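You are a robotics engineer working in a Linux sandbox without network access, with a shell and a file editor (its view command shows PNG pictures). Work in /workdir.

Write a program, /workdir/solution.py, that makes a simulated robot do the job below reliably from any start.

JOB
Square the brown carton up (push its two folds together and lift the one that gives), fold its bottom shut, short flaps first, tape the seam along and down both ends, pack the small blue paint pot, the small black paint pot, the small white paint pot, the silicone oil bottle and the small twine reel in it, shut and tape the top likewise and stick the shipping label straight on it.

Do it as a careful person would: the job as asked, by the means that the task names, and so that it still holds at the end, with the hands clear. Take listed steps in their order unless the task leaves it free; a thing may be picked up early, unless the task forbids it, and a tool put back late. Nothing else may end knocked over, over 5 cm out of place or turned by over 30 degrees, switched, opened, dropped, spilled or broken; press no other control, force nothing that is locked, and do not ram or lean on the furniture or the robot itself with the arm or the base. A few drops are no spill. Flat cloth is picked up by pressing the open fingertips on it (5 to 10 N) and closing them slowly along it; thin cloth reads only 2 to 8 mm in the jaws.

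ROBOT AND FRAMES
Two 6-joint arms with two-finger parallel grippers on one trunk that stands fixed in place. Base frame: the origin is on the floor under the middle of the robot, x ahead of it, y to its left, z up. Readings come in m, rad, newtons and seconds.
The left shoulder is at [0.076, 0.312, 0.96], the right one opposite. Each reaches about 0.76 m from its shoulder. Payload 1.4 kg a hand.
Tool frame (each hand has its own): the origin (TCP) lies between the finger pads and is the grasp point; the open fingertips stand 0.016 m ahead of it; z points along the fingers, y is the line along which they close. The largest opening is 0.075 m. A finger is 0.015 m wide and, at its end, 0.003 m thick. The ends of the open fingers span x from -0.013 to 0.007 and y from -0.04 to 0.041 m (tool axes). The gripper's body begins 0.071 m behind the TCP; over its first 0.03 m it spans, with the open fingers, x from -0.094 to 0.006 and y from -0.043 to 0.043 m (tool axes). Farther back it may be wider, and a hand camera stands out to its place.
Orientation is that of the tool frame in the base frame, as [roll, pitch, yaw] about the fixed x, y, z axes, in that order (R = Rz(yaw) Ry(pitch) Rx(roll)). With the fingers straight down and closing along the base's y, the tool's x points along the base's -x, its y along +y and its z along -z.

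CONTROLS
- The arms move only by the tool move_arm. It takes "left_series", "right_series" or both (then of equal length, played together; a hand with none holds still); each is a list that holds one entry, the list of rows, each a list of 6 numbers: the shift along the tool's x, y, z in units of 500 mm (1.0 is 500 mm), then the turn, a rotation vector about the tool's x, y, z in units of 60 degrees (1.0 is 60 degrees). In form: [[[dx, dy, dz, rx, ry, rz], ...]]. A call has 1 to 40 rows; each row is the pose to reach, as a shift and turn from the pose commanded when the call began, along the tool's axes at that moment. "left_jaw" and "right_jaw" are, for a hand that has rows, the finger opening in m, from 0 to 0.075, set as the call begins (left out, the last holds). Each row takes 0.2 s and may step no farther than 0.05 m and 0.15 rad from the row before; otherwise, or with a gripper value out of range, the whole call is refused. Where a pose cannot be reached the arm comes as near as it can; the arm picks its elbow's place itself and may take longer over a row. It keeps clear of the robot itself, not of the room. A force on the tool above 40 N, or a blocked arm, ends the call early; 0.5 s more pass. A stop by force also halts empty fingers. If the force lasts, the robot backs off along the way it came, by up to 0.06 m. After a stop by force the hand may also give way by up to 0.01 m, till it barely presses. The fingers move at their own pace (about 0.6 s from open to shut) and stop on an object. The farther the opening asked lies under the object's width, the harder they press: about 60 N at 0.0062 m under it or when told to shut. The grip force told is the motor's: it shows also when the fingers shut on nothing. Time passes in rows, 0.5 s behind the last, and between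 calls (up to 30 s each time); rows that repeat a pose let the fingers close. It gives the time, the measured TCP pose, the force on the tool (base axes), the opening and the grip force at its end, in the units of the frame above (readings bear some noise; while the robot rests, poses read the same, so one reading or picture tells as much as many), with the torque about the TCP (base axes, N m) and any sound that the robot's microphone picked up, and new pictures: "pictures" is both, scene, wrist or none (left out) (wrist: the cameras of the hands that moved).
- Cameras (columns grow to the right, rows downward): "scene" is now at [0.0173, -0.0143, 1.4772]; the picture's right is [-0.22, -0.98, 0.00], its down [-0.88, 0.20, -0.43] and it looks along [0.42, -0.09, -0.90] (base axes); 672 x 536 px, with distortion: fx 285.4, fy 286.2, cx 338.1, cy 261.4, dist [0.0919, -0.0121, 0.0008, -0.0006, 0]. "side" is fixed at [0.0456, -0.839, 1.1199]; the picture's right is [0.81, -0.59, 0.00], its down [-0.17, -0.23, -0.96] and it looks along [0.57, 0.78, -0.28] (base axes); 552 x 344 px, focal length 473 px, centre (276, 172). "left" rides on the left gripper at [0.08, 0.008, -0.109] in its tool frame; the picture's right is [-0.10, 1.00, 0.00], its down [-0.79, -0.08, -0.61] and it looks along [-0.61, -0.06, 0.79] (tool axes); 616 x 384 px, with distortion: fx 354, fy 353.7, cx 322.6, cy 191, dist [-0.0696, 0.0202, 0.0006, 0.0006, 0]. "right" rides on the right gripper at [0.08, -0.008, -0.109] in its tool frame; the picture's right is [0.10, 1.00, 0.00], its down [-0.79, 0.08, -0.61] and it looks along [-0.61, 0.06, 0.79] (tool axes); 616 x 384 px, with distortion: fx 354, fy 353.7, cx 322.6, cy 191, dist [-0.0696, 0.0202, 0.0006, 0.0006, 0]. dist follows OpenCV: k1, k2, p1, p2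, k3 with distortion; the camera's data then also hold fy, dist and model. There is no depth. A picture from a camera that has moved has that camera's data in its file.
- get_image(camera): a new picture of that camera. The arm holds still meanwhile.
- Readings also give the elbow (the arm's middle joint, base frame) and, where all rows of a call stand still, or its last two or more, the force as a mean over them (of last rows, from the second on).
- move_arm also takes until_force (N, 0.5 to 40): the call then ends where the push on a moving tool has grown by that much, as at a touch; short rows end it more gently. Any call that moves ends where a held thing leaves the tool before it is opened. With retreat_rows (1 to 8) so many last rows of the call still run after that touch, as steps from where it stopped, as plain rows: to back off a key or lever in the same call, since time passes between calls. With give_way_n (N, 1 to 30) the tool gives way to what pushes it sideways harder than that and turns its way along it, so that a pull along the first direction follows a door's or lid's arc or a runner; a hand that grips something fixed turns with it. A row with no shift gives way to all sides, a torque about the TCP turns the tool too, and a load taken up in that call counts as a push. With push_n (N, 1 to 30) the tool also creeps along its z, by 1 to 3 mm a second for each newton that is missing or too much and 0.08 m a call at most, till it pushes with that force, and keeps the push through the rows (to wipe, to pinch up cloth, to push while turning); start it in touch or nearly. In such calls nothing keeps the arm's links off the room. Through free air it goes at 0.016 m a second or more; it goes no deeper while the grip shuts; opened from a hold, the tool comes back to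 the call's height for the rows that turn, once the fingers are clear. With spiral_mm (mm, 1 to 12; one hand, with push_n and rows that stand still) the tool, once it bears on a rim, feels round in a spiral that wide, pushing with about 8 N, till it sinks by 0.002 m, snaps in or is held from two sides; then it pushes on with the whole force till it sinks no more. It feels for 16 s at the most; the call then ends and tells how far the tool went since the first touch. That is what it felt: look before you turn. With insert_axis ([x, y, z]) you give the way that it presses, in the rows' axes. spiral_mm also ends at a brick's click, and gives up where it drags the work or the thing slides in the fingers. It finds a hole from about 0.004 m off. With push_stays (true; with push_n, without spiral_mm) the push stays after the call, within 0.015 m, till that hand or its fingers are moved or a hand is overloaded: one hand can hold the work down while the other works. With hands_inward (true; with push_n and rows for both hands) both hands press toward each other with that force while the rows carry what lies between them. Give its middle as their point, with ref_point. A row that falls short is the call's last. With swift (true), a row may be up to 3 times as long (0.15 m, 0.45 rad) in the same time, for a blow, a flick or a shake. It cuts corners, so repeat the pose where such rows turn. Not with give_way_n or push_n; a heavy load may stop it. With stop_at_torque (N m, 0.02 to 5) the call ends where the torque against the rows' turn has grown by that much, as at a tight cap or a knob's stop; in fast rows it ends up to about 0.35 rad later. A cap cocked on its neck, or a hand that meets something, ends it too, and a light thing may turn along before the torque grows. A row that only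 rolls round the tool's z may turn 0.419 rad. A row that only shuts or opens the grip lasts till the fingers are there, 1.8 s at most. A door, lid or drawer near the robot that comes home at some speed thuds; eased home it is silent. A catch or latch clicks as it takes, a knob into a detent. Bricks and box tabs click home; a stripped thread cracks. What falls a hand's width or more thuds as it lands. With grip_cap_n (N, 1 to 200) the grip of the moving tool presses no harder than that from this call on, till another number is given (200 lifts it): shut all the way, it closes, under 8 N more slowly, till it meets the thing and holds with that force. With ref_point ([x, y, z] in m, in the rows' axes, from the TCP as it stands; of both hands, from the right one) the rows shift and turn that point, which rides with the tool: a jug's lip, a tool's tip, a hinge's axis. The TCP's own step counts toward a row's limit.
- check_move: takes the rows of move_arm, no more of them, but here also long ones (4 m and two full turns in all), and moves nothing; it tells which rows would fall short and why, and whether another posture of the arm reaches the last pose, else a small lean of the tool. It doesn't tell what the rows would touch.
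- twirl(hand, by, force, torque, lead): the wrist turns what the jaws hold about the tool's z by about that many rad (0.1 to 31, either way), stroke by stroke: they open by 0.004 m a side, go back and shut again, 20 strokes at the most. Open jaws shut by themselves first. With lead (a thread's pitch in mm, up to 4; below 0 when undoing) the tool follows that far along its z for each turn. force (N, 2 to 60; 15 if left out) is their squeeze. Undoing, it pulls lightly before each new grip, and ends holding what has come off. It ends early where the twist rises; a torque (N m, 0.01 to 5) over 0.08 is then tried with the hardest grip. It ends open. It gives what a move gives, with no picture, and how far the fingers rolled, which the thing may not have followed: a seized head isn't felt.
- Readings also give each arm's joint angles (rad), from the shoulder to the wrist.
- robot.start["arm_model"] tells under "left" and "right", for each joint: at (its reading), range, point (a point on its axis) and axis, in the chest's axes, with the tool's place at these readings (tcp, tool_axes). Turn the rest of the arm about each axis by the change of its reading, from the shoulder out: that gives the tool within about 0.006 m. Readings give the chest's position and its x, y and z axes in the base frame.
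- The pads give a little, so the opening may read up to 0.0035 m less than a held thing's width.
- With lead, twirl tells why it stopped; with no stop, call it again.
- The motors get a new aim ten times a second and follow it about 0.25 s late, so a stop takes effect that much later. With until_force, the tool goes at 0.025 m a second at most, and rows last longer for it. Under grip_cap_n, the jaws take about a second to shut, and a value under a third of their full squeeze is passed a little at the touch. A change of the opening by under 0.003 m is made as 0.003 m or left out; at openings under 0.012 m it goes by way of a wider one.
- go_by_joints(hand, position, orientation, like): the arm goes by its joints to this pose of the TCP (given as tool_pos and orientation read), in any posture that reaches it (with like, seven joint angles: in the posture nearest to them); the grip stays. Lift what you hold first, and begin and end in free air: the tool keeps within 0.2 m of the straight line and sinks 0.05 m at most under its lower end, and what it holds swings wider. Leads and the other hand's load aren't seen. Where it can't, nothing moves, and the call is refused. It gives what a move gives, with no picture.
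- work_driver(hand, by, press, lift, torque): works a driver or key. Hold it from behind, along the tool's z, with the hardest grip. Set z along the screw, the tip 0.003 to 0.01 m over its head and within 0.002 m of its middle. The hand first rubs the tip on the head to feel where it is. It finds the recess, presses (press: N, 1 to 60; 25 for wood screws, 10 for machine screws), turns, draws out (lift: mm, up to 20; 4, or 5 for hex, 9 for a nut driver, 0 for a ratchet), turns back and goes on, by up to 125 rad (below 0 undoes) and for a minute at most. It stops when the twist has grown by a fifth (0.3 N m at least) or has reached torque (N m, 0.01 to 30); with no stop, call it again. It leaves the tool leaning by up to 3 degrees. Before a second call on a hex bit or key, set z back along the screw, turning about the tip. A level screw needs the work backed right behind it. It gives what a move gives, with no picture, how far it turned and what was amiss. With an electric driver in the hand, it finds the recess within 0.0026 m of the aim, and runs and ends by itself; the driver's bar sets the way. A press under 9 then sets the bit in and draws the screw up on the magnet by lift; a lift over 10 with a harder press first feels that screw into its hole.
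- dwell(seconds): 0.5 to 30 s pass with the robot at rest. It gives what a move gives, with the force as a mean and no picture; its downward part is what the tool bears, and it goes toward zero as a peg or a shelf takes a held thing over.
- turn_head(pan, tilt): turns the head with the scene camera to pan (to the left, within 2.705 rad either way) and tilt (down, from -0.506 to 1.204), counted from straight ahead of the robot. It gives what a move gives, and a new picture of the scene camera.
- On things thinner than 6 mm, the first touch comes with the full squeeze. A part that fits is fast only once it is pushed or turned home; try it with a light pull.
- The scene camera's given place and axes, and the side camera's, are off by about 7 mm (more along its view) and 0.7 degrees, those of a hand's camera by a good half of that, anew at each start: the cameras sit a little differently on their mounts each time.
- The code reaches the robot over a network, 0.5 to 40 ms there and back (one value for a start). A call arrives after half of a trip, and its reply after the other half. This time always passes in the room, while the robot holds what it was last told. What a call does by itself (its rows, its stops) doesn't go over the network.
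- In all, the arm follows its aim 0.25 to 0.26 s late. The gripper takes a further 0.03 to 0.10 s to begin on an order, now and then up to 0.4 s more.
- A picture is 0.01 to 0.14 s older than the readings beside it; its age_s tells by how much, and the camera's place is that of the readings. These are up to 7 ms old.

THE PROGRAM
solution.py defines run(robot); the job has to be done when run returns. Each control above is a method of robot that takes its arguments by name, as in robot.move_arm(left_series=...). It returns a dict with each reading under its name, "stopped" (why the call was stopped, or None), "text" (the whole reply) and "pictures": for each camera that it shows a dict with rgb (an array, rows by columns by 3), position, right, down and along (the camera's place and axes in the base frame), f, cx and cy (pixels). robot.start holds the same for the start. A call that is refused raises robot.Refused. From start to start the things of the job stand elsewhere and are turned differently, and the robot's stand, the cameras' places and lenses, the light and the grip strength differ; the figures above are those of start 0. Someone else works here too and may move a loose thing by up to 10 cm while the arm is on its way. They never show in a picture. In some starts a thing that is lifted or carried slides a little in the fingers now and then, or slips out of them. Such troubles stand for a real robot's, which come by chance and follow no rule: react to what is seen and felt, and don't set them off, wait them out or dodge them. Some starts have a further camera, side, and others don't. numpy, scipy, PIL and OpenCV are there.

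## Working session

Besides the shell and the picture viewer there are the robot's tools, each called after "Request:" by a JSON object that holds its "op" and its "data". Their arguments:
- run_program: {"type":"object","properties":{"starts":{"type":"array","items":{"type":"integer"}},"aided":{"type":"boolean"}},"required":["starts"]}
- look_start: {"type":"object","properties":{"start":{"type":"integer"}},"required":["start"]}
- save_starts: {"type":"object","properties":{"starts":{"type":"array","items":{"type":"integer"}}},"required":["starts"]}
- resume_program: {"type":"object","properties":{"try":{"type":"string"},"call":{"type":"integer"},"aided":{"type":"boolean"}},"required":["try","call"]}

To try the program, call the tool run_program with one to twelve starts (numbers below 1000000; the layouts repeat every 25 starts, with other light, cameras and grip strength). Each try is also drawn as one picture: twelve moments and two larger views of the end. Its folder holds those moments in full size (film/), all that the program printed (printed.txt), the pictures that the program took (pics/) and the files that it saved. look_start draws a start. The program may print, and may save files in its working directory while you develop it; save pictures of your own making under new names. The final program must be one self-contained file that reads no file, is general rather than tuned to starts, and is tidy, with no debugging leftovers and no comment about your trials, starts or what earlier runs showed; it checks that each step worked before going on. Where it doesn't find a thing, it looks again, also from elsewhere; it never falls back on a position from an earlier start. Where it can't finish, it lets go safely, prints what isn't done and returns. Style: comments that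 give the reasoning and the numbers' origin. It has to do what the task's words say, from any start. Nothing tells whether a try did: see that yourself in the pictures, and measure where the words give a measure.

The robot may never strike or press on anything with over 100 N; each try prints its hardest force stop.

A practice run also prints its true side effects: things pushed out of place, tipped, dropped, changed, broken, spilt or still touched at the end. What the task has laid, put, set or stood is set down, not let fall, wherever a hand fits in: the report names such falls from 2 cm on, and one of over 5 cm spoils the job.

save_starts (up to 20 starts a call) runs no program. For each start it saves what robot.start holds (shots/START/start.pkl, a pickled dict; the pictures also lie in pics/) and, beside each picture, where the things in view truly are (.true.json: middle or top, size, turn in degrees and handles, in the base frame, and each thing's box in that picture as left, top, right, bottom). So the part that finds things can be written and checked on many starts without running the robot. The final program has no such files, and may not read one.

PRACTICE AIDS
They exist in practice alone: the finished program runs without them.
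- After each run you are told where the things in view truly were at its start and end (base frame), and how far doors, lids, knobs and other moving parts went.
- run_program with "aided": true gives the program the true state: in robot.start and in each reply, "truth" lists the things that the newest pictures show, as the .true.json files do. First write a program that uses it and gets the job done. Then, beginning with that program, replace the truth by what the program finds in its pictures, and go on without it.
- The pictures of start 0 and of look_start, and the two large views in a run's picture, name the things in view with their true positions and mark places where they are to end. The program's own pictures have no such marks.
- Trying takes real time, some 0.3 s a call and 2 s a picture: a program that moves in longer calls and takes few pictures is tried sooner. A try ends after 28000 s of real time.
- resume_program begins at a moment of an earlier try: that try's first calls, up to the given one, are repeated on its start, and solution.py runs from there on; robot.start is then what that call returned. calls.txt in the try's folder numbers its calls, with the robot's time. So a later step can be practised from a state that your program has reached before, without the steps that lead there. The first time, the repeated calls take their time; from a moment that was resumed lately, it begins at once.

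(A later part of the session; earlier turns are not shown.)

```bash
cd /workdir && wc -l src/*.py && cat src/p5_job.py
```

```text
    93 src/dev.py
   531 src/p1_arm.py
   233 src/p2_picture.py
   260 src/p3_things.py
   291 src/p4_bench.py
   570 src/p5_job.py
  1978 total
from p4_bench import *  #dev

# ---------------------------------------------------------------------------------------------
# The job's steps
# ---------------------------------------------------------------------------------------------

FLAT_FOLDS = HALF_LENGTH, -HALF_LENGTH - 2 * HALF_WIDTH  # y of the flat carton's two folds


class Roller:
    """Guides the gun's roller in the plane of the seam: y along it, z up from the upper creases.

    Tape sticks only under 3 N or more, and 2 N more slide the carton. The force readings are too
    rough for that, so the joints' springs are set for the force, with their friction allowed for.
    """
    TOP = CARD + ROLLER_RADIUS

    def __init__(self, arm, carton, grip):
        self.arm, self.carton, self.grip, self.part = arm, carton, grip, app(inv(grip), ROLLER)
        self.last, self.friction, self.steering = arm.angles, np.zeros(6), np.zeros(3)

    @staticmethod
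    def pose(carton, y, z, lean=0.0):
        """The gun nose down with its roller at y, z."""
        return touching(carton.point(0, y, z), carton.pose[:3, :3] @ Rx(-lean) @ axes([-1, 0, 0], -UP), ROLLER)

    @property
    def place(self):
        return app(inv(self.carton.pose), app(self.arm.pose, self.part)) - UP * self.carton.rim

    def move(self, y, z, push):
        arm, normal = self.arm, unit(push)
        # The gun leans more as it goes, as the wrist needs.
        pose = self.pose(self.carton, y, z, np.interp(y, [-0.11, -0.05, 0.04], [0, 2, 15])) @ self.grip
        angles = arm.solve(pose)[0]
        self.friction += (abs(angles - self.last) / 0.008).clip(0, 1) * (np.sign(angles - self.last) * FRICTION
                                                                         - self.friction)
        self.last = angles
        self.steering -= 0.4 * normal * (normal @ self.steering)
        force = self.carton.pose[:3, :3] @ (push + self.steering)
        arm.rig.play({arm: [arm.target(pose, force, self.part, self.friction / SERVO)]}, 0.008)
        miss = self.place - [0, y, z]
        print(f'({normal[2]:.0f}', *(self.place * 1000).round().astype(int), end=') ') if VERBOSE else 0  #dev
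        if np.abs(miss).max() > 0.045:
            raise Trouble('the roller has lost the carton')
        self.steering = (self.steering - 80 * (miss - normal * (normal @ miss))).clip(-3, 3)

    def climb(self, z):
        """Set the tape on the right wall at z and roll up it on to the top. Returns y at the wall."""
        inward = np.array([0, 1.0, 0])
        for _ in range(3):
            self.move(self.place[1], z, 4 * inward)
        wall = self.place[1]
        if abs(wall + HALF_LENGTH + ROLLER_RADIUS) > 0.025:
            raise Trouble('the roller does not meet the wall')
        while self.place[2] < -0.008 and z < 0.01:
            z += 0.01 if z < -0.02 else 0.006
            self.move(wall, z, 4 * inward)
            wall += (self.place[1] - wall).clip(-0.004, 0.004) / 2
        # Over the edge the roller springs ahead by 10 mm for each newton, so the push is halved.
        while self.place[1] < wall + 0.008 and z < self.TOP + 0.01:
            z += 0.005
            self.move(wall, z, 2 * inward)
        for ahead in (0.024, 0.027, 0.03, 0.033):
            if self.place[1] < wall + 0.02:
                self.move(wall + ahead, self.TOP + 0.002, -0.5 * UP)
        for push in (3.5, 6):
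            self.move(max(self.place[1], wall + 0.025), self.TOP, -push * UP)
        return wall

    def run(self, end):
        start = self.place[1]
        for y in np.linspace(start, end, 2 + int(abs(end - start) / 0.014))[1:]:
            if self.place[2] < 0:
                raise Trouble('the roller has run off the top')
            self.move(y, self.place[2], -6 * UP)


class Job(Workplace):
    def __init__(self, robot):
        super().__init__(robot)
        self.flat_goal = self.home = None

    # ----- Squaring up -----

    def lean_at_fold(self, arm, flat):
        """How a hand best leans (heading, tilt, roll) with its fingertips at its fold, and the merit.

        The hands lean outward by about 45 degrees, so that the walls can rise between them, and
        they should face the folds as squarely as their reach allows.
        """
        if arm is self.left:
            y, best = FLAT_FOLDS[0] + 0.011, (-75, 42)
            leans = itertools.product((-90, -75, -60, -45), (30, 36, 42, 48, 54), (-90, 90))
        else:
            y, best = FLAT_FOLDS[1] - 0.017, (62, 45)
            leans = itertools.product((35, 44, 53, 62, 75), (38, 45), (90, -90))
        return arm.choose(leans, lambda lean: [touching(app(flat, [0, y, z]), flat[:3, :3] @ aim(*lean))
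                                               for z in (0, 0.04)], self.clutter('carton'),
                          cost=lambda lean: abs(lean[0] - best[0]) / 600 + abs(lean[1] - best[1]) / 300)

    def make_room(self):
        """Lay the gun out of the way, and choose where the carton is squared and where it stands."""
        self.park()
        self.gun_rest = self.rest_for_gun()
        self.move_gun(self.gun_rest)

        def merit(flat):
            # Standing the carton up is easiest from x = 0.49, y = -0.18.
            return (sum(self.lean_at_fold(arm, flat)[1] for arm in self.rig.arms)
                    - 0.2 * abs(flat[1, 3] + 0.18) - 0.8 * abs(flat[0, 3] - 0.49) - abs(yaw_of(flat)) / 600)

        self.flat_goal = max((on_table(x, y, yaw) for x in (0.43, 0.46, 0.49) if x > self.edge + 0.08
                              for y in np.arange(-0.36, -0.17, 0.015) for yaw in (-20, -10, 0, 10)), key=merit)
        # Both hands reach all of the carton at y = -0.225. To turn it needs a circle of 0.132 m,
        # and the items' mat goes up to 0.055 m beyond them.
        self.home = on_table(max(0.46, self.edge + 0.1),
                             min(-0.225, *(pose[1, 3] - 0.19 for pose in self.items.values())), 4)
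        while self.feeder_box().distance(self.home[:3, 3] + [0.02, 0, 0.03]) < 0.15:
            self.home[1, 3] -= 0.005
        if VERBOSE: print('  rest', self.gun_rest[:2, 3].round(2), round(yaw_of(self.gun_rest)), 'flat', self.flat_goal[:2, 3], round(yaw_of(self.flat_goal)), *[(self.lean_at_fold(a, self.flat_goal)[0], np.round(a.chosen, 3)) for a in self.rig.arms], 'home', self.home[:2, 3].round(3))  #dev

    def move_gun(self, place):
        self.take_gun(self.plain_grip(self.gun, place))
        self.put_gun(place)
        self.park(self.right)
        self.gun = self.track('tape gun', gun, self.gun, range(-30, 31, 10)).pose
        if apart(self.gun, place) > 0.025 or abs(wrapped(yaw_of(self.gun) - yaw_of(place))) > 8:
            raise Trouble('the gun does not lie where it was put')

    def slide_flat(self):
        """Slide the flat carton to its place under the open fingertips, which hold better than the bench."""
        arm, goal = self.right, self.flat_goal

        def fingers(flat, z):
            return touching(app(flat, [0, -0.08, z]), flat[:3, :3] @ aim(0, 15))

        for _ in range(4):
            self.locate_lying()
            if apart(self.lying, goal) < 0.015 and abs(yaw_of(inv(goal) @ self.lying)) < 5:
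                return
            self.approach(self.locate_lying,
                          lambda: arm.travel(fingers(self.lying, 0.05), self.clutter(), jaw=0.075))
            start = self.lying
            arm.lead([fingers(start, 0.025)])
            arm.go(fingers(start, 0.007), push=-8 * UP, step=0.01)
            # The bench's friction takes about half of the push.
            push = 4 * unit(goal[:3, 3] - start[:3, 3]) - 8 * UP
            arm.go(fingers(blend(start, goal, 0.5), 0.007), fingers(goal, 0.007), push=push, step=0.012)
            arm.lead([fingers(goal, 0.007)], 4, push, step=0.012)
            arm.go(moved(arm.pose, UP * 0.06), step=0.015)
            self.lying = goal
            self.park(arm)
        if apart(self.locate_lying(), goal) > 0.03 or abs(yaw_of(inv(goal) @ self.lying)) > 15:
            raise Trouble('the flat carton does not slide to its place')

    def push_folds(self):
        """Press the two folds together and lift the right one, which gives."""
        left, right = self.rig.arms
        stop, (heading, tilt, roll) = (self.lean_at_fold(arm, self.lying)[0] for arm in self.rig.arms)

        def at_left(out, z):
            return touching(app(self.lying, [0, FLAT_FOLDS[0] + out, z]), self.lying[:3, :3] @ aim(*stop))

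        def at_right(out, z, tilt=tilt):
            return touching(app(self.lying, [0, FLAT_FOLDS[1] - out, z]),
                            self.lying[:3, :3] @ aim(heading, tilt, roll))

        def under_wall(angle, along, tilt):
            """The right fingertips that far along the right wall when it has risen by angle."""
            _, y, z = Rx(-angle) @ [0, -along, 0]
            return at_right(-2 * HALF_WIDTH - y, z + 0.004, tilt)

        def hover():
            left.travel(at_left(0.011, 0.045), self.clutter(), 0, 0.015)
            # The gap between the right fingertips takes the fold's edge.
            right.travel(at_right(0.017, 0.045), self.clutter(), 0.008, 0.015)

        self.approach(self.locate_lying, hover)
        self.rig.lead([(at_left(0.011, z), at_right(0.017, z)) for z in (0.025, 0.008, -0.002)])
        inward = self.lying[:3, 1]
        # The squeeze gives the friction that lifts the fold; as the wall rises it is eased off.
        for squeeze, *place in ((4, 0, 0.15, tilt), (12, 0, 0.15, tilt), (12, 12, 0.15, tilt), (6, 20, 0.15, tilt),
                                (3, 40, 0.147, tilt), (1, 65, 0.14, 40), (1, 90, 0.13, 35), (1, 105, 0.12, 35)):
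            lift = inward * squeeze + UP * (1 if place[0] else -2)
            self.rig.play({left: [left.target(at_left(-0.001, 0.004), -inward * squeeze - 3 * UP)],
                           right: [right.target(under_wall(*place), lift)]}, 0.012)
            trace(f'F{squeeze} a{place[0]}', self.lying)  #dev
        left.go(at_left(0.02, 0.05), at_left(0.06, 0.17), step=0.02)
        self.park(left)
        # The creases spring back by about 50 degrees, so they are opened by that much too far.
        right.go(*[under_wall(angle, 0.11, 35) for angle in (120, 140)], step=0.012)
        trace('over', self.lying)  #dev
        right.go(*[under_wall(angle, 0.11, 40) for angle in (120, 100, 80, 60, 45)], step=0.012)
        right.go(moved(right.pose, [0, -0.03, 0.06]))

    def square_up(self):
        self.slide_flat()
        self.push_folds()
        self.square = 80.0
        self.park()
        self.locate_lying()
        if self.square < 70:
            raise Trouble('the carton is not square')

    def stand_up(self):
        """Pinch the upper bottom flap and tip the carton over its far edge on to its top flaps."""
        arm, hold = self.right, FLAP - 0.022  # from the flap's crease to the pinch

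        def pinch(edge, angle, tilt, raised=0.0):
            """For the carton tipped by angle, with the flap raised about its crease."""
            crease = edge @ frame(R=Ry(angle)) @ frame([-WALL - FLAP, 0, 2 * HALF_WIDTH + 0.002], Ry(raised))
            return frame(app(crease, [-hold, 0, 0]), edge[:3, :3] @ aim(0, tilt, 90))

        def far_edge():
            return self.lying @ frame([WALL / 2 + FLAP, -2 * HALF_WIDTH * np.cos(np.radians(self.square)), 0])

        def way_in(tilt):
            # The lower finger comes down behind the flap's edge and then slips under it.
            pose, back = pinch(far_edge(), 0, tilt), self.lying[:3, :3] @ [-0.04, 0, 0]
            return [moved(pose, back + UP * 0.05), moved(pose, back), pose]

        tilt = arm.choose((70, 62, 54, 46), way_in, opening=0.06, cost=lambda tilt: -tilt / 400)[0]
        if VERBOSE: print('   tilt', tilt, np.round(arm.chosen, 3))  #dev
        self.approach(self.locate_lying, lambda: arm.travel(way_in(tilt)[0], self.clutter(), 0.06, 0.015))
        start, goal = far_edge(), self.home @ frame([-HALF_WIDTH, 0, 0])
        goal[0, 3] = max(goal[0, 3], self.edge + 0.06)
        arm.lead(way_in(tilt), 4)
        # The flap has to line up with the fingers as they shut, or they press the carton flat.
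        arm.go(pinch(start, 0, tilt, 78 - tilt), jaw=0.02, step=0.01)
        if not 0.001 < arm.grip(0, FULL_GRIP) < 0.006:
            raise Trouble('the fingers missed the flap')
        # Hanging from the flap, the carton takes an angle of 45 degrees and its far edge trails.
        for pulled, angle, tilt in ((0.05, 20, min(tilt + 4, 68)), (0.6, 36, 42), (1, 45, 24)):
            arm.go(pinch(blend(start, goal, pulled), angle, tilt, 15))
            trace(f'tip {angle}', goal)  #dev
        # Between loose fingers the edge bears on the bench again, and they steer the carton over it.
        arm.grip(0.02)
        arm.go(*[pinch(goal, angle, 24) for angle in (60, 75, 92)], step=0.02)
        trace('up', goal)  #dev
        arm.grip(0.06)
        arm.go(moved(arm.pose, UP * 0.06), step=0.02)
        trace('out', goal)  #dev
        self.carton = Standing(goal @ frame([HALF_WIDTH, 0, 0]), BOTTOM_UP, self.square)
        self.park()
        self.locate_carton()

    # ----- The flaps -----

    def hover_over(self, arm, pose_of, jaw=0.0):
        """Bring a hand over a pose on the carton."""
        self.approach(self.locate_carton, lambda: arm.travel(moved(pose_of(), UP * 0.035), self.clutter(), jaw, 0.015))

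    def pinch_flap(self, side):
        """Pinch an upright flap with slanting fingers, which bends it in by 45 degrees.

        A mere push would slide the carton. Returns the hand's pose for any angle of the flap.
        """
        arm, carton = self.right, self.carton

        def pinching(way, angle, hand=None):
            slant, roll, place = way
            return frame(app(carton.flap(side, angle), [0, place, FLAP - 0.015]),
                         carton.flap(side, hand or angle)[:3, :3] @ Rx(slant) @ aim(0, 0, roll))

        def poses(way):
            astride = pinching(way, carton.flaps[side] + 14, 45)
            return [moved(astride, UP * 0.07), astride, pinching(way, 45), pinching(way, 75 if side == FAR else 45)]

        # The far flap is taken from the right, clear of the near flap and of the left hand.
        ways = (itertools.product((35, 40, 45, 50), [90], [-0.08]) if side == FAR else
                itertools.product(range(-40, 41, 10), (-90, 90), np.arange(-3, 4) * 0.01))
        plates = carton.plates(carton.pose, carton.square, *carton.flaps)
        way = arm.choose(ways, poses, [] if side == FAR else plates[:3 * side + 1] + plates[3 * side + 2:], 0.06,
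                         cost=lambda way: -way[0] / 1000 if side == FAR else abs(way[0]) / 1000 + abs(way[2]) / 2)[0]
        if VERBOSE: print('   way', side, way, np.round(arm.chosen, 3))  #dev
        self.approach(self.locate_carton, lambda: arm.travel(poses(way)[0], self.clutter(), 0.07, 0.015))
< truncated lines 286-302 >
...', self.carton.pose)  #dev
        self.carton.flaps[side] = rest

    def start_flap(self, side):
        """Bend a short flap in so far that it can be pressed down from above."""
        if self.carton.flaps[side] < 12:
            self.release_flap(side, self.pinch_flap(side), STARTED)
            # On its way in between the long flaps it has pulled the carton halfway square.
            self.carton.square = (self.carton.square + 90) / 2

    def crease_flap(self, side):
        """Fold a short flap on down into the carton, so far that it springs back only to shut."""
        arm, carton, k = self.right, self.carton, 1 if side == LEFT else -1

        def shape(angle):
            # On its way down between the long walls the flap pulls the carton square.
            return Standing(carton.pose, carton.rim, np.interp(angle, [10, 110], [carton.square, 88]))

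        def pressing(angle):
            lean = np.interp(angle, [56, 110], [35, 0])
            R = shape(angle).flap(side)[:3, :3] @ Rz(-90 * k) @ Rx(lean * k) @ aim(0, 10)
            return shape(angle).folding(side, angle, R, 0.033 * k, edges=OPEN_EDGE * [1, k, 1])

        self.start_flap(side)
        angles = carton.way_down(side, 56)
        self.hover_over(arm, lambda: pressing(angles[0]), 0.075)
        arm.lead([moved(pressing(angles[0]), UP * 0.012), *map(pressing, angles)], 9)
        trace('56', carton.pose)  #dev
        arm.lead([pressing(angle) for angle in range(64, 129, 8)], 12)
        trace('128', carton.pose)  #dev
        # The other finger comes down outside the wall. 11 mm between them make 170 degrees.
        astride = touching(app(shape(128).flap(side), [-0.008, 0.033 * k, -0.036]), pressing(128)[:3, :3])
        for share in (0.25, 0.5, 0.75, 1):
            arm.lead([blend(pressing(128), astride, share)], 12, jaw=0.075 - 0.05 * share)
        arm.grip(0.011)
        caught = arm.squeeze > 0.7  # the crease pushes back with 2 N
        trace(f'pinched {arm.squeeze}', carton.pose)  #dev
        arm.grip(0.04)
        arm.go(moved(arm.pose, UP * 0.02), jaw=0.06, step=0.01)
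        arm.go(moved(arm.pose, UP * 0.12), step=0.02)
        trace('out', carton.pose)  #dev
        if not caught:
            raise Trouble('the flap has slipped past the fingers')
        carton.flaps[side], carton.square = 95, 88

    def fold(self, arm, side, poses):
        """Push a flap down through poses that lie 8 degrees apart, and hold it there."""
        arm.lead([moved(poses[0], UP * 0.012), *poses[:-5]], 10)
        trace('half', self.carton.pose)  #dev
        arm.lead(poses[-5:], 15)
        trace('down', self.carton.pose)  #dev
        if arm.pose[2, 3] > poses[-1][2, 3] + 0.022:
            raise Trouble('a flap does not go down')
        self.carton.flaps[side] = 90

    def hold_right_flap(self):
        """Over the packed things the right flap cannot be creased, so the right hand holds it shut."""
        carton = self.carton

        def poses():
            # At the end the hand swings round to the right, out of the near flap's way.
            first, last = frame(R=carton.aim(-40, 17, -120)), frame(R=carton.aim(35, 18, -55))
            return ([carton.folding(RIGHT, angle, first[:3, :3], 0.035) for angle in carton.way_down(RIGHT, 88)]
                    + [touching(app(carton.flap(RIGHT, angle), [0, 0.035, 0.056]), blend(first, last, share)[:3, :3])
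                       for angle, share in ((92, 0.5), (96, 1))])

        self.start_flap(RIGHT)
        self.hover_over(self.right, lambda: poses()[0])
        self.fold(self.right, RIGHT, poses())

    def fold_near_flap(self):
        """The left hand folds it, while the right one holds the right flap shut or the far one still."""
        left, right, carton = self.left, self.right, self.carton
        pinching = self.hold_right_flap() if carton.flaps[RIGHT] < 60 else self.pinch_flap(FAR)
        self.locate_carton(True, free=[left])
        poses = [carton.folding(NEAR, angle, carton.aim(-80, 52, -90), -0.045)
                 for angle in (*carton.way_down(NEAR, 88), 92, 92)]
        left.travel(moved(poses[0], UP * 0.035), self.clutter(), 0, 0.015)
        self.fold(left, NEAR, poses)
        left.go(poses[-6], moved(poses[-9], UP * 0.06), step=0.02)
        carton.flaps[NEAR] = SPRUNG
        self.park(left)
        if pinching:
            self.fold_far_flap(pinching)
        else:
            right.go(moved(right.pose, [0, -0.02, 0.12]))

    def fold_far_flap(self, pinching=None):
        pinching = pinching or self.pinch_flap(FAR)
        # At 80 degrees the lower finger meets the short flap.
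        self.right.lead([pinching(angle) for angle in (56, 68, 80, 80)], 6, step=0.012)
        trace('far', self.carton.pose)  #dev
        self.right.go(pinching(62), step=0.012)
        self.release_flap(FAR, pinching, SPRUNG - 6)

    def fold_flaps(self):
        """Fold those flaps that stand open, the short ones first."""
        carton = self.carton
        steps = [(LEFT, lambda: self.crease_flap(LEFT)), (RIGHT, lambda: self.crease_flap(RIGHT)),
                 (NEAR, self.fold_near_flap), (FAR, self.fold_far_flap)]
        for side, step in steps:
            if carton.flaps[side] < (70 if side % 2 else 33) and (side != RIGHT or carton.rim == BOTTOM_UP):
                self.place_carton(self.home, 0.035)
                step()
                self.park()
                self.locate_carton()
                if carton.flaps[side] < 30:
                    raise Trouble('a flap still stands open')

    def hold_flaps(self):
        """Each left fingertip takes one long flap down, near the left end, and keeps 8 N on it."""
        arm, carton, reach = self.left, self.carton, 0.054

        def pressing(angle):
            return touching(carton.point(0, 0.075, 0.002 + reach * np.cos(np.radians(angle))), carton.aim(-68, 37), HEEL)

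        def opening(angle):
            return min(0.075, 2 * (HALF_WIDTH - reach * np.sin(np.radians(angle))) - 0.003)

        angles = [angle for angle in (45, 55, 65, 75, 85, 91) if angle > carton.flaps[NEAR] - 10]
        self.hover_over(arm, lambda: pressing(angles[0]), opening(angles[0]))
        arm.lead([moved(pressing(angles[0]), UP * 0.015)], part=HEEL)
        for angle in angles:
            arm.lead([pressing(angle)], 14, part=HEEL, jaw=opening(angle))
        arm.go(arm.pose, push=-8 * UP, part=HEEL, step=0.01)
        trace('held', carton.pose)  #dev
        if app(arm.pose, HEEL)[2] > carton.point(0, 0, 0.018)[2]:
            raise Trouble('the long flaps do not go down')
        carton.flaps = SHUT.copy()
        self.locate_carton(True, free=[self.right])
        if carton.flaps.min() < 70:
            raise Trouble('a flap still stands open')

    # ----- Taping -----

    def tape_half(self):
        """Lay a strip from 56 mm down the right wall, over the edge, to 40 mm past the middle.

        The gun cannot be brought down the left wall, so the carton is turned round for the other half.
        """
        left, right, carton = self.left, self.right, self.carton
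        self.fold_flaps()
        self.place_carton(self.home, 0.025)
        self.hold_flaps()
        self.take_gun(WORKING_GRIP, free=[right])
        right.travel(Roller.pose(carton, -0.16, 0.01) @ self.grip, self.clutter())
        right.lead([Roller.pose(carton, -0.16, 0.01) @ self.grip] * 2, 12)
        self.see_gun_in_hand()
        right.lead([Roller.pose(carton, -0.135, z) @ self.grip for z in (-0.025, -0.056, -0.056)], 12)
        self.rig.heard, roller = '', Roller(right, carton, self.grip)
        wall = roller.climb(-0.056)
        trace('corner', carton.pose)  #dev
        roller.run(wall + 0.06)
        # By now the tape holds the flaps, and the gun needs the left hand's place.
        left.go(left.pose, moved(left.pose, carton.pose[:3, :3] @ [0, 0.07, 0.02]), step=0.02)
        self.park(left)
        roller.run(0.04)
        trace('laid', carton.pose)  #dev
        # Lifting the gun draws the tape across the blade.
        right.go(*[Roller.pose(carton, 0.04, z, 15) @ self.grip for z in (0.045, 0.14)], step=0.015)
        if VERBOSE: print('   heard', self.rig.heard.count('rip'), self.rig.heard.count('snap'))  #dev
        self.put_gun(self.gun_rest)
        self.park()
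        self.locate_carton()

    # ----- Turning the shut carton -----

    def wring(self, goal, by):
        """Squeeze two facing walls, bring the carton to the goal's place and turn it clockwise.

        The squeeze runs from the left hand to the right one. They reach from where it points ahead
        to where it points to the right, so one stroke turns the carton by about a quarter.
        """
        left, right, carton = self.left, self.right, self.carton

        def hands(place, heading, out=0.0, up=0.0):
            half = (HALF_WIDTH, HALF_LENGTH)[quarters % 2]
            M = frame(place + UP * (carton.rim - 0.03 + up), Rz(heading))
            # The fingertips stand 8 mm to either side, so that the squeeze helps the turn.
            aside = 0.008 * np.clip(by / 30, -1, 1)
            near, far = app(M, [[-half - 0.004 - out, 0.015 + aside, 0], [half + 0.006 + out, 0.015 - aside, 0.01]])
            # Upright, the right hand can follow a quarter turn; leaning, it stays clear of open flaps.
            return (touching(near, aim(np.interp(heading, [-100, 30], [-68, -50]), 52, 90)),
                    touching(far, aim(heading, 0), HEEL) if by > 45 else touching(far, aim(50, 45, 90)))

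        def start():
            return carton.pose[:3, 3], yaw_of(carton.pose @ frame(R=Rz(-90 * quarters)))

        def hover():
            right.travel(hands(*start(), 0.028, 0.05)[1], self.clutter(), 0, 0.015)
            left.travel(hands(*start(), 0.035)[0], self.clutter(), 0, 0.015)

        quarters = round((yaw_of(carton.pose) - by / 2 + (45 if by > 45 else 80)) / 90)
        self.approach(self.locate_carton, hover)
        (place, heading), end = start(), goal[:3, 3]
        self.rig.lead([hands(place, heading, out) for out in (0.028, 0.015)])
        # First along the squeeze, which cannot slip; the carton turns a tenth less than the hands.
        line = Rz(heading)[:, 0]
        halfway = place + line * (line @ (end - place))
        way = [(place, heading)] + [(halfway + (end - halfway) * share, heading - 1.1 * by * share)
                                    for share in np.linspace(0, 1, 2 + int(abs(by) / 10))]
        targets = {left: [], right: []}
        for place, heading in way:
            for arm, pose, part in zip(self.rig.arms, hands(place, heading), (TIP, HEEL)):
                targets[arm].append(arm.target(pose, -5 * arm.side * Rz(heading)[:, 0], part))
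        self.rig.play(targets, 0.013)
        trace('wrung', goal)  #dev
        carton.pose = frame(end, Rz(-by) @ carton.pose[:3, :3])
        away = [hands(end, heading, out, up) for out, up in ((0, 0), (0.025, 0), (0.03, 0.06))]
        self.rig.play({arm: [arm.target(pair[k]) for pair in away] for k, arm in enumerate(self.rig.arms)}, 0.02)

    def place_carton(self, goal, near_enough=0.022):
        for strokes in itertools.count():
            self.locate_carton()
            by = (yaw_of(self.carton.pose) - yaw_of(goal) + 45) % 360 - 45
            # The same tolerance holds for the middle and for what the turn does 0.15 m from it.
            if max(apart(self.carton.pose, goal), 0.15 * np.radians(abs(by))) < near_enough:
                return
            if strokes == 5:
                raise Trouble('the carton does not get to its place')
            # Across the robot's view the carton is longer, and the left hand needs room before it.
            self.wring(moved(goal, [0.015 * (by > 110), 0, 0]), by if by < 110 else 93)
            self.park()

    def turn_round(self):
        self.place_carton(self.home @ frame(R=Rz(180)))
        self.carton.pose = self.carton.pose @ frame(R=Rz(180))

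    def turn_over(self):
        """Lift the carton between the fingertips, below its heavy end, and let it swing round on them."""
        carton = self.carton
        self.place_carton(self.home)
        # x and z of the fingertips, and the share of their own turn that the hands have made.
        way = ((-0.025, 0.1, 0), (-0.025, 0.135, 0.1), (-0.025, 0.175, 0.3), (-0.055, 0.175, 0.7),
               (-0.065, 0.14, 0.85), (-0.025, 0.125, 0.95), (0.015, 0.075, 1))

        def poses(arm, R, out=0.0):
            turn = 70 if arm is self.right else 50
            return [touching(app(carton.pose, [x, -arm.side * (HALF_LENGTH + 0.004 + out), z]),
                             carton.pose[:3, :3] @ Ry(turn * share) @ R) for x, z, share in way]

        def lean(arm, headings, roll):
            # At these headings the hands and their cameras stay out of the carton's swing.
            return arm.choose([Ry(pitch) @ aim(heading, 90, roll) for heading in headings for pitch in (12, 18, 6, 24)],
                              lambda R: poses(arm, R) + poses(arm, R, 0.035)[:1], [BENCH, *self.clutter('carton')])[0]

        leans = {self.left: lean(self.left, [-45], -30), self.right: lean(self.right, [40, 36, 32], 90)}
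        print('   flip', np.round(self.left.chosen, 3), np.round(self.right.chosen, 3))  #dev

        def hover():
            for arm in self.rig.arms:
                arm.travel(poses(arm, leans[arm], 0.035)[0], self.clutter(), 0)

        self.approach(self.locate_carton, hover)
        self.rig.lead([[poses(arm, leans[arm], out)[0] for arm in self.rig.arms] for out in (0.035, 0.015)])
        # 7 N of squeeze hold the carton's 1.2 N and still let it turn.
        targets = {arm: [arm.target(pose, 7 * arm.side * carton.pose[:3, 1] + 0.6 * UP)
                         for pose in poses(arm, leans[arm])] for arm in self.rig.arms}
        for k in range(len(way)):
            self.rig.play({arm: [targets[arm][k]] for arm in self.rig.arms}, 0.013)
            trace(f'flip {k}', carton.pose)  #dev
        self.rig.play({arm: [arm.target(moved(poses(arm, leans[arm], out)[-1], UP * up))
                             for out, up in ((0, 0), (0.035, 0), (0.035, 0.03))] for arm in self.rig.arms}, 0.015)
        self.carton = Standing(carton.pose @ frame([-0.01, 0, 0]), UPRIGHT, 90.0)
        self.park()
        self.locate_carton()

    def steps(self):
        def shut(end):
            return [(f'fold the {end} flaps', self.fold_flaps),
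                    (f'tape the first half of the {end} seam', self.tape_half),
                    (f'turn the carton round for the rest of the {end} seam', self.turn_round),
                    (f'tape the second half of the {end} seam', self.tape_half)]

        return [('find the things', self.survey), ('make room', self.make_room),
                ('square the carton up', self.square_up), ('stand it up', self.stand_up),
                *shut('bottom'), ('turn the carton over', self.turn_over)]
```

```bash
cd /workdir && cat src/p4_bench.py
```

```text
from p3_things import *  #dev

# ---------------------------------------------------------------------------------------------
# The job: what is known of the bench, and the tape gun's handling
# ---------------------------------------------------------------------------------------------

PARKED = {'left': frame([0.2, 0.58, 1.0], aim(50, 10)), 'right': frame([0.2, -0.58, 1.0], aim(-50, 10))}
# Before anything is found: all that lies on the bench is under 0.1 m high, but for a card that
# stands at its back.
LYING_THINGS = block(on_table(0.6, 0), 0.8, 1.8, 0.09)
BACK, BACK_HEIGHT = 0.68, 0.29

# Two grips on the gun's handle, in the gun's frame. The plain one reaches it as it is found, with
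# more tilt the farther off that is. The working one is turned half round, so that the wrist can hold the gun nose down at the carton;
# it needs the gun to lie turned outward.
PLAIN_GRIPS = [frame([0.025, 0, -0.002], axes(Ry(-tilt) @ -UP, [-1, 0, 0])) for tilt in (0, 12, 24, 36)]
WORKING_GRIP = frame([0.02, 0, -0.002], axes(Ry(-15) @ -UP, [1, 0, 0]))
HANDLE = 0.014, 0.028  # what the opening reads on it
FULL_GRIP = 200

STARTED, SPRUNG = 22, 50  # a flap that has been bent to 45 or 90 degrees springs back to these
BOTTOM_UP, UPRIGHT = 0.177, 0.101  # height of the upper creases, on open flaps and on the bottom
# Edges of the fingers from tip to root: the four of the shut pair, and the back of one open finger.
SHUT_EDGES = np.array([[(tip, side * 0.003, 0.016), (root, side * 0.018, -0.04)]
                       for tip, root in ((-0.012, -0.058), (0.006, 0.006)) for side in (-1, 1)])
OPEN_EDGE = np.array([[(-0.003, -0.0405, 0.016), (-0.003, -0.0595, -0.04)]])


class Standing:
    """The standing carton: its frame on the bench, its upper creases' height, its flaps' angles."""

    def __init__(self, pose, rim, square):
        self.pose, self.rim, self.square, self.flaps = pose, rim, square, OPEN.copy()

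    def plates(self, pose, square, *flaps):
        return carton_plates(pose @ frame(UP * (self.rim - WALL / 2)), square, flaps,
                             OPEN if self.rim == BOTTOM_UP else SHUT)

    def model(self, pose, *shape):
        return card(self.plates(pose, *shape))

    def box(self):
        above = FLAP * np.cos(np.radians(min(self.flaps.min(), 85)))
        skew = HALF_WIDTH * abs(np.cos(np.radians(self.square)))
        return block(self.pose, 2 * HALF_WIDTH + CARD, 2 * (HALF_LENGTH + skew) + CARD, self.rim + above)

    def raised_flaps(self, picture):
        """The flaps' angles, put right where card shows beyond the outline as a raised flap would."""
        def drawn(flaps):
            return picture.draw([plate.corners() for plate in self.plates(self.pose, self.square, *flaps)])

        flaps = self.flaps.copy()
        beyond = (cv2.dilate(drawn(flaps), np.ones((5, 5))) == 0) & ~picture.hidden
        for side, angle in itertools.product(range(4), (SPRUNG, STARTED, 0)):
            only = beyond & (drawn(np.where(np.arange(4) == side, angle, self.flaps)) > 0)
            if angle < self.flaps[side] - 15 and only.sum() > 25 and picture.layer('card')[only].mean() > 0.75:
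                flaps[side] = angle
        return flaps

    def point(self, x, y, z=0.0):
        """A point in the carton's axes, with z counted from the upper creases."""
        return app(self.pose, [x, y, self.rim + z])

    def aim(self, heading, tilt, roll=0.0):
        return self.pose[:3, :3] @ aim(heading, tilt, roll)

    def flap(self, side, angle=0.0):
        """A frame in the middle of a flap's crease: z along the flap, x out of its outer face."""
        return self.pose @ carton_wall(side, self.square) @ frame(UP * self.rim, Ry(-angle))

    def way_down(self, side, last):
        """Angles 8 degrees apart for a finger that folds a flap, from well outside of it."""
        return range(last, int(self.flaps[side]) - 16, -8)[::-1]

    def folding(self, side, angle, R, place, reach=0.056, edges=SHUT_EDGES):
        """The tool pose in which a finger holds a flap at this angle, at a place along its crease.

        At first the finger's slanting edge bears on the flap's free edge, which presses the carton
        down and keeps it from sliding. Once the flap lies along the finger, the tip takes over.
        """
        flap, runs = self.flap(side, angle), edges[:, 1] - edges[:, 0]
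        seen = runs @ R.T @ self.flap(side)[:3, :3]
        slants = np.degrees(np.arctan2(-seen[:, 0], seen[:, 2]))
        k = slants.argmax()
        if angle >= slants[k]:
            return touching(app(flap, [0, place, reach]), R, edges[k, 0])
        share = (FLAP - reach) / np.hypot(seen[k, 0], seen[k, 2])
        return touching(app(flap, [0, place + share * seen[k, 1], FLAP]), R, edges[k, 0] + share * runs[k])


class Workplace:
    """Keeps track of the things on the bench, and finds them again when they have moved."""

    def __init__(self, robot):
        self.rig = Rig(robot)
        self.left, self.right = self.rig.arms
        self.eye = Eye(self.rig)
        self.edge = None
        self.lying, self.square = None, 2.0  # the carton before it stands
        self.carton = None
        self.gun = self.gun_home = self.gun_rest = self.grip = None
        self.feeder = None
        self.items = {}

    def feeder_box(self):
        return Box(self.feeder @ frame([0.015, 0, -LABEL_HEIGHT / 2]), [0.145, 0.12, LABEL_HEIGHT])

    def clutter(self, *without):
        """Boxes round all that is on the bench, but for the things named."""
        if self.edge is None:
            return [LYING_THINGS, block(on_table(BACK + 0.2, -0.15), 0.4, 0.8, BACK_HEIGHT)]
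        boxes = {'back': block(on_table(max(BACK, self.edge + 0.44) + 0.2, -0.15), 0.4, 0.8, BACK_HEIGHT),
                 'feeder': self.feeder_box()}
        if self.carton is not None:
            boxes['carton'] = self.carton.box()
        else:
            corners = np.concatenate([plate.corners() for plate in lying_plates(frame(), self.square)])
            low, high = corners.min(0), corners.max(0)
            boxes['carton'] = Box(self.lying @ frame((low + high) / 2), high - low)
        if self.grip is None:
            boxes['handle'] = Box(self.gun, [0.12, 0.022, 0.03])
            boxes['gun'] = Box(self.gun @ frame([0.16, 0.018, 0]), [0.17, 0.125, 2 * GUN_HEIGHT])
        for item, pose in self.items.items():
            boxes[item] = block(pose, item.width, item.width, item.height)
        return [box for name, box in boxes.items() if name not in without]

    def park(self, *arms):
        """Move hands out of the head camera's view."""
        for arm in arms or self.rig.arms:
            if apart(arm.pose, PARKED[arm.name]) > 0.06:
                arm.travel(PARKED[arm.name], self.clutter())

    def find(self, what, model, middle, reach, turns=(0,), shape=(), slack=(), picture=None, free=None):
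        """Search for a thing; if that fails, again with the free hands parked and the head turned."""
        def pictures():
            yield picture or self.eye.scene()
            self.park(*(self.rig.arms if free is None else free))
            for head in (HEAD, *OTHER_HEADS):
                yield self.eye.scene(head)

        sightings = []
        for each in pictures():
            seen = search(each, model, middle, reach, turns, shape, slack)
            check(what, seen, each, model)  #dev
            if seen.clear:
                return seen
            sightings += [seen] * seen.sure
        if not sightings:
            raise Trouble(f'the {what} is not to be seen')
        return max(sightings, key=lambda seen: seen.share)

    def track(self, what, model, pose, turns=(0,), shape=(), slack=(), hand=None, picture=None, free=None):
        """Measure a thing where it was last, with a hand's camera if one is given, or else search."""
        near = self.eye.take(hand.name) if hand else picture or self.eye.scene()
        seen = measure([near], model, pose, shape, slack)
        check(what, seen, near, model)  #dev
        if seen.clear:
            return seen
        # Someone else may have moved it by 0.1 m.
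        return self.find(what, model, pose, (0.14, 0.14), turns, shape, slack, None if hand else near, free)

    def approach(self, locate, hover):
        """Bring the hands near a thing, and again if it has moved meanwhile or they had to leave."""
        pose = locate(False)
        for _ in range(3):
            hover()
            hands = [arm.pose for arm in self.rig.arms]
            before, pose = pose, locate(True)
            if apart(pose, before) < 0.012 and np.linalg.norm(turn_between(pose, before)) < 0.15:
                if any(apart(arm.pose, hand) > 0.02 for arm, hand in zip(self.rig.arms, hands)):
                    hover()
                return
        raise Trouble('it does not stay in its place')

    def locate_lying(self, near=False):
        seen = self.track('carton', lambda M, square: card(lying_plates(M, square)), self.lying,
                          range(-30, 31, 10), [self.square], [0.1 if self.square < 10 else 8])
        self.lying, self.square = seen.pose, seen.shape[0]
        return self.lying

    def locate_carton(self, near=False, free=None):
        """With a hand near it, less of the carton is seen, so its shape is then taken as known."""
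        carton, picture = self.carton, self.eye.scene()
        for _ in range(2):
            seen = self.track('carton', carton.model, carton.pose, range(-75, 91, 15), [carton.square, *carton.flaps],
                              [1] * 5 if near else [5, 6, 6, 6, 6], picture=picture, free=free)
            carton.pose, carton.square, carton.flaps, picture = seen.pose, seen.shape[0], seen.shape[1:], seen.pictures[0]
            expected, carton.flaps = carton.flaps, carton.raised_flaps(picture)
            if (carton.flaps == expected).all():
                break
            print('   OPEN', carton.flaps.round())  #dev
        return carton.pose

    def survey(self):
        """Calibrate on the flat carton, then find everything else."""
        self.park()
        flat = self.find('flat carton', flat_carton, on_table(0.45, -0.18), (0.2, 0.2), range(-40, 41, 10)).pose
        scenes, views = [self.eye.scene()], []
        flat = measure(scenes, flat_carton, flat).pose
        for arm in self.rig.arms:
            outline = app(flat, RING * [0.14, 0.2, 0] + [0, -HALF_WIDTH, 0])
            for angles in self.eye.viewpoints(arm, outline, self.clutter()):
                arm.travel(arm.posture(angles).tools[0], self.clutter(), jaw=0)
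                picture = self.eye.take(arm.name)
                views.append((arm, arm.angles, picture))
            self.park(arm)
        scenes.append(self.eye.scene())
        again = measure(scenes[1:], flat_carton, flat)
        if not again.sure or apart(again.pose, flat) > 0.003:
            raise Trouble('the carton was moved during the calibration')
        self.lying = self.eye.calibrate(flat, scenes, views)
        picture = self.eye.scene()
        self.gun = self.gun_home = self.find('tape gun', gun, frame([0.44, -0.56, TABLE + GUN_HEIGHT]),
                                             (0.2, 0.24), range(-40, 41, 10), picture=picture).pose
        self.feeder = self.find('label', feeder, frame([0.6, 0.1, TABLE + LABEL_HEIGHT]), (0.2, 0.3),
                                range(-30, 31, 15), picture=picture).pose
        self.items = {item: self.find(item.name, item.model, frame([0.44, 0.12, TABLE + MAT]), (0.24, 0.32),
                                      picture=picture).pose for item in ITEMS}
        self.edge = bench_edge(picture)

    def take_gun(self, grip, free=None):
        arm = self.right

        def locate(near):
            self.gun = self.track('tape gun', gun, self.gun, range(-30, 31, 10), hand=near and arm, free=free).pose
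            return self.gun

        def hover():
            arm.travel(moved(self.gun @ grip, UP * 0.07), self.clutter(), jaw=0.06)

        self.approach(locate, hover)
        pose = self.gun @ grip
        arm.lead([moved(pose, UP * 0.045), moved(pose, UP * 0.02), pose, pose])
        if not HANDLE[0] < arm.grip(0, FULL_GRIP) < HANDLE[1]:
            raise Trouble("the fingers missed the gun's handle")
        self.hold_gun(grip)
        arm.go(moved(pose, UP * 0.02), moved(pose, UP * 0.1), step=0.02)
        self.feel_gun()

    def hold_gun(self, grip):
        self.grip = grip
        self.right.load = Load(np.c_[app(inv(grip), GUN_BALLS[:, :3]), GUN_BALLS[:, 3]], GUN_WEIGHT,
                               app(inv(grip), GUN_MIDDLE))

    def feel_gun(self):
        if self.right.opening < HANDLE[0]:
            raise Trouble('the gun has slipped out of the fingers')

    def see_gun_in_hand(self):
        """Correct the grip by how the held gun is seen; it can slide and turn between the pads."""
        pictures = [self.eye.scene(), self.eye.take('right')]
        tool = self.right.pose
        # The pads' normal is the tool's y; the other spreads are for the arm's own errors.
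        x, _, share = fit(pictures, lambda x: gun(tool @ twist(x) @ inv(self.grip)),
                          [0.008, 0.002, 0.004, 0.015, 0.12, 0.015], (0.025, 0.016, 0.01, 0.006, 0.004))
        check_held(x, share, pictures, tool @ twist(x) @ inv(self.grip), tool @ inv(self.grip))  #dev
        if share < 0.4:
            raise Trouble('the gun is not as expected in the hand')
        self.hold_gun(self.grip @ inv(twist(x)))

    def put_gun(self, place):
        arm, pose = self.right, place @ self.grip
        arm.travel(moved(pose, UP * 0.09), self.clutter())
        self.feel_gun()
        arm.lead([moved(pose, UP * 0.04), moved(pose, UP * 0.012)])
        # With the weight no longer allowed for, the soft arm lets the gun down on the bench.
        arm.load, self.grip, self.gun = Load(), None, place
        arm.go(pose, step=0.01)
        arm.grip(0.06)
        arm.go(moved(pose, UP * 0.09))

    def plain_grip(self, *places):
        return self.right.choose(PLAIN_GRIPS, lambda grip: [moved(place @ grip, UP * z) for place in places
                                                            for z in (0, 0.07)])[0]

    def rest_for_gun(self):
        """A bare place, as far to the right as can be, at which both grips reach the gun."""
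        picture, grips = self.eye.scene(), (self.plain_grip(self.gun), WORKING_GRIP)
        bare = np.maximum(picture.layer('bench'), picture.draw([points for points, _ in gun(self.gun)]) > 0)
        head = np.r_[RING * 0.06 + ROLL, RING[::2] * 0.03 + ROLLER, RING[::2] * 0.03 + [0.19, -0.01, 0]]
        places = [frame([x, y, TABLE + GUN_HEIGHT], Rz(yaw)) for x, y, yaw
                  in itertools.product(np.arange(0.22, 0.43, 0.02), np.arange(-0.77, -0.52, 0.02), range(0, 46, 5))]

        def cost(place):
            taken = 1 - picture.at(bare, picture.project(app(place, head - UP * GUN_HEIGHT))).mean()
            return 2 * taken + 0.7 * app(place, ROLL)[1]

        # The gun rests on its roll, which has to be well on the bench.
        return self.right.choose([place for place in places if app(place, ROLL)[0] > self.edge + 0.065],
                                 lambda place: [moved(place @ grip, UP * z) for grip in grips for z in (0, 0.07)],
                                 cost=cost)[0]
```

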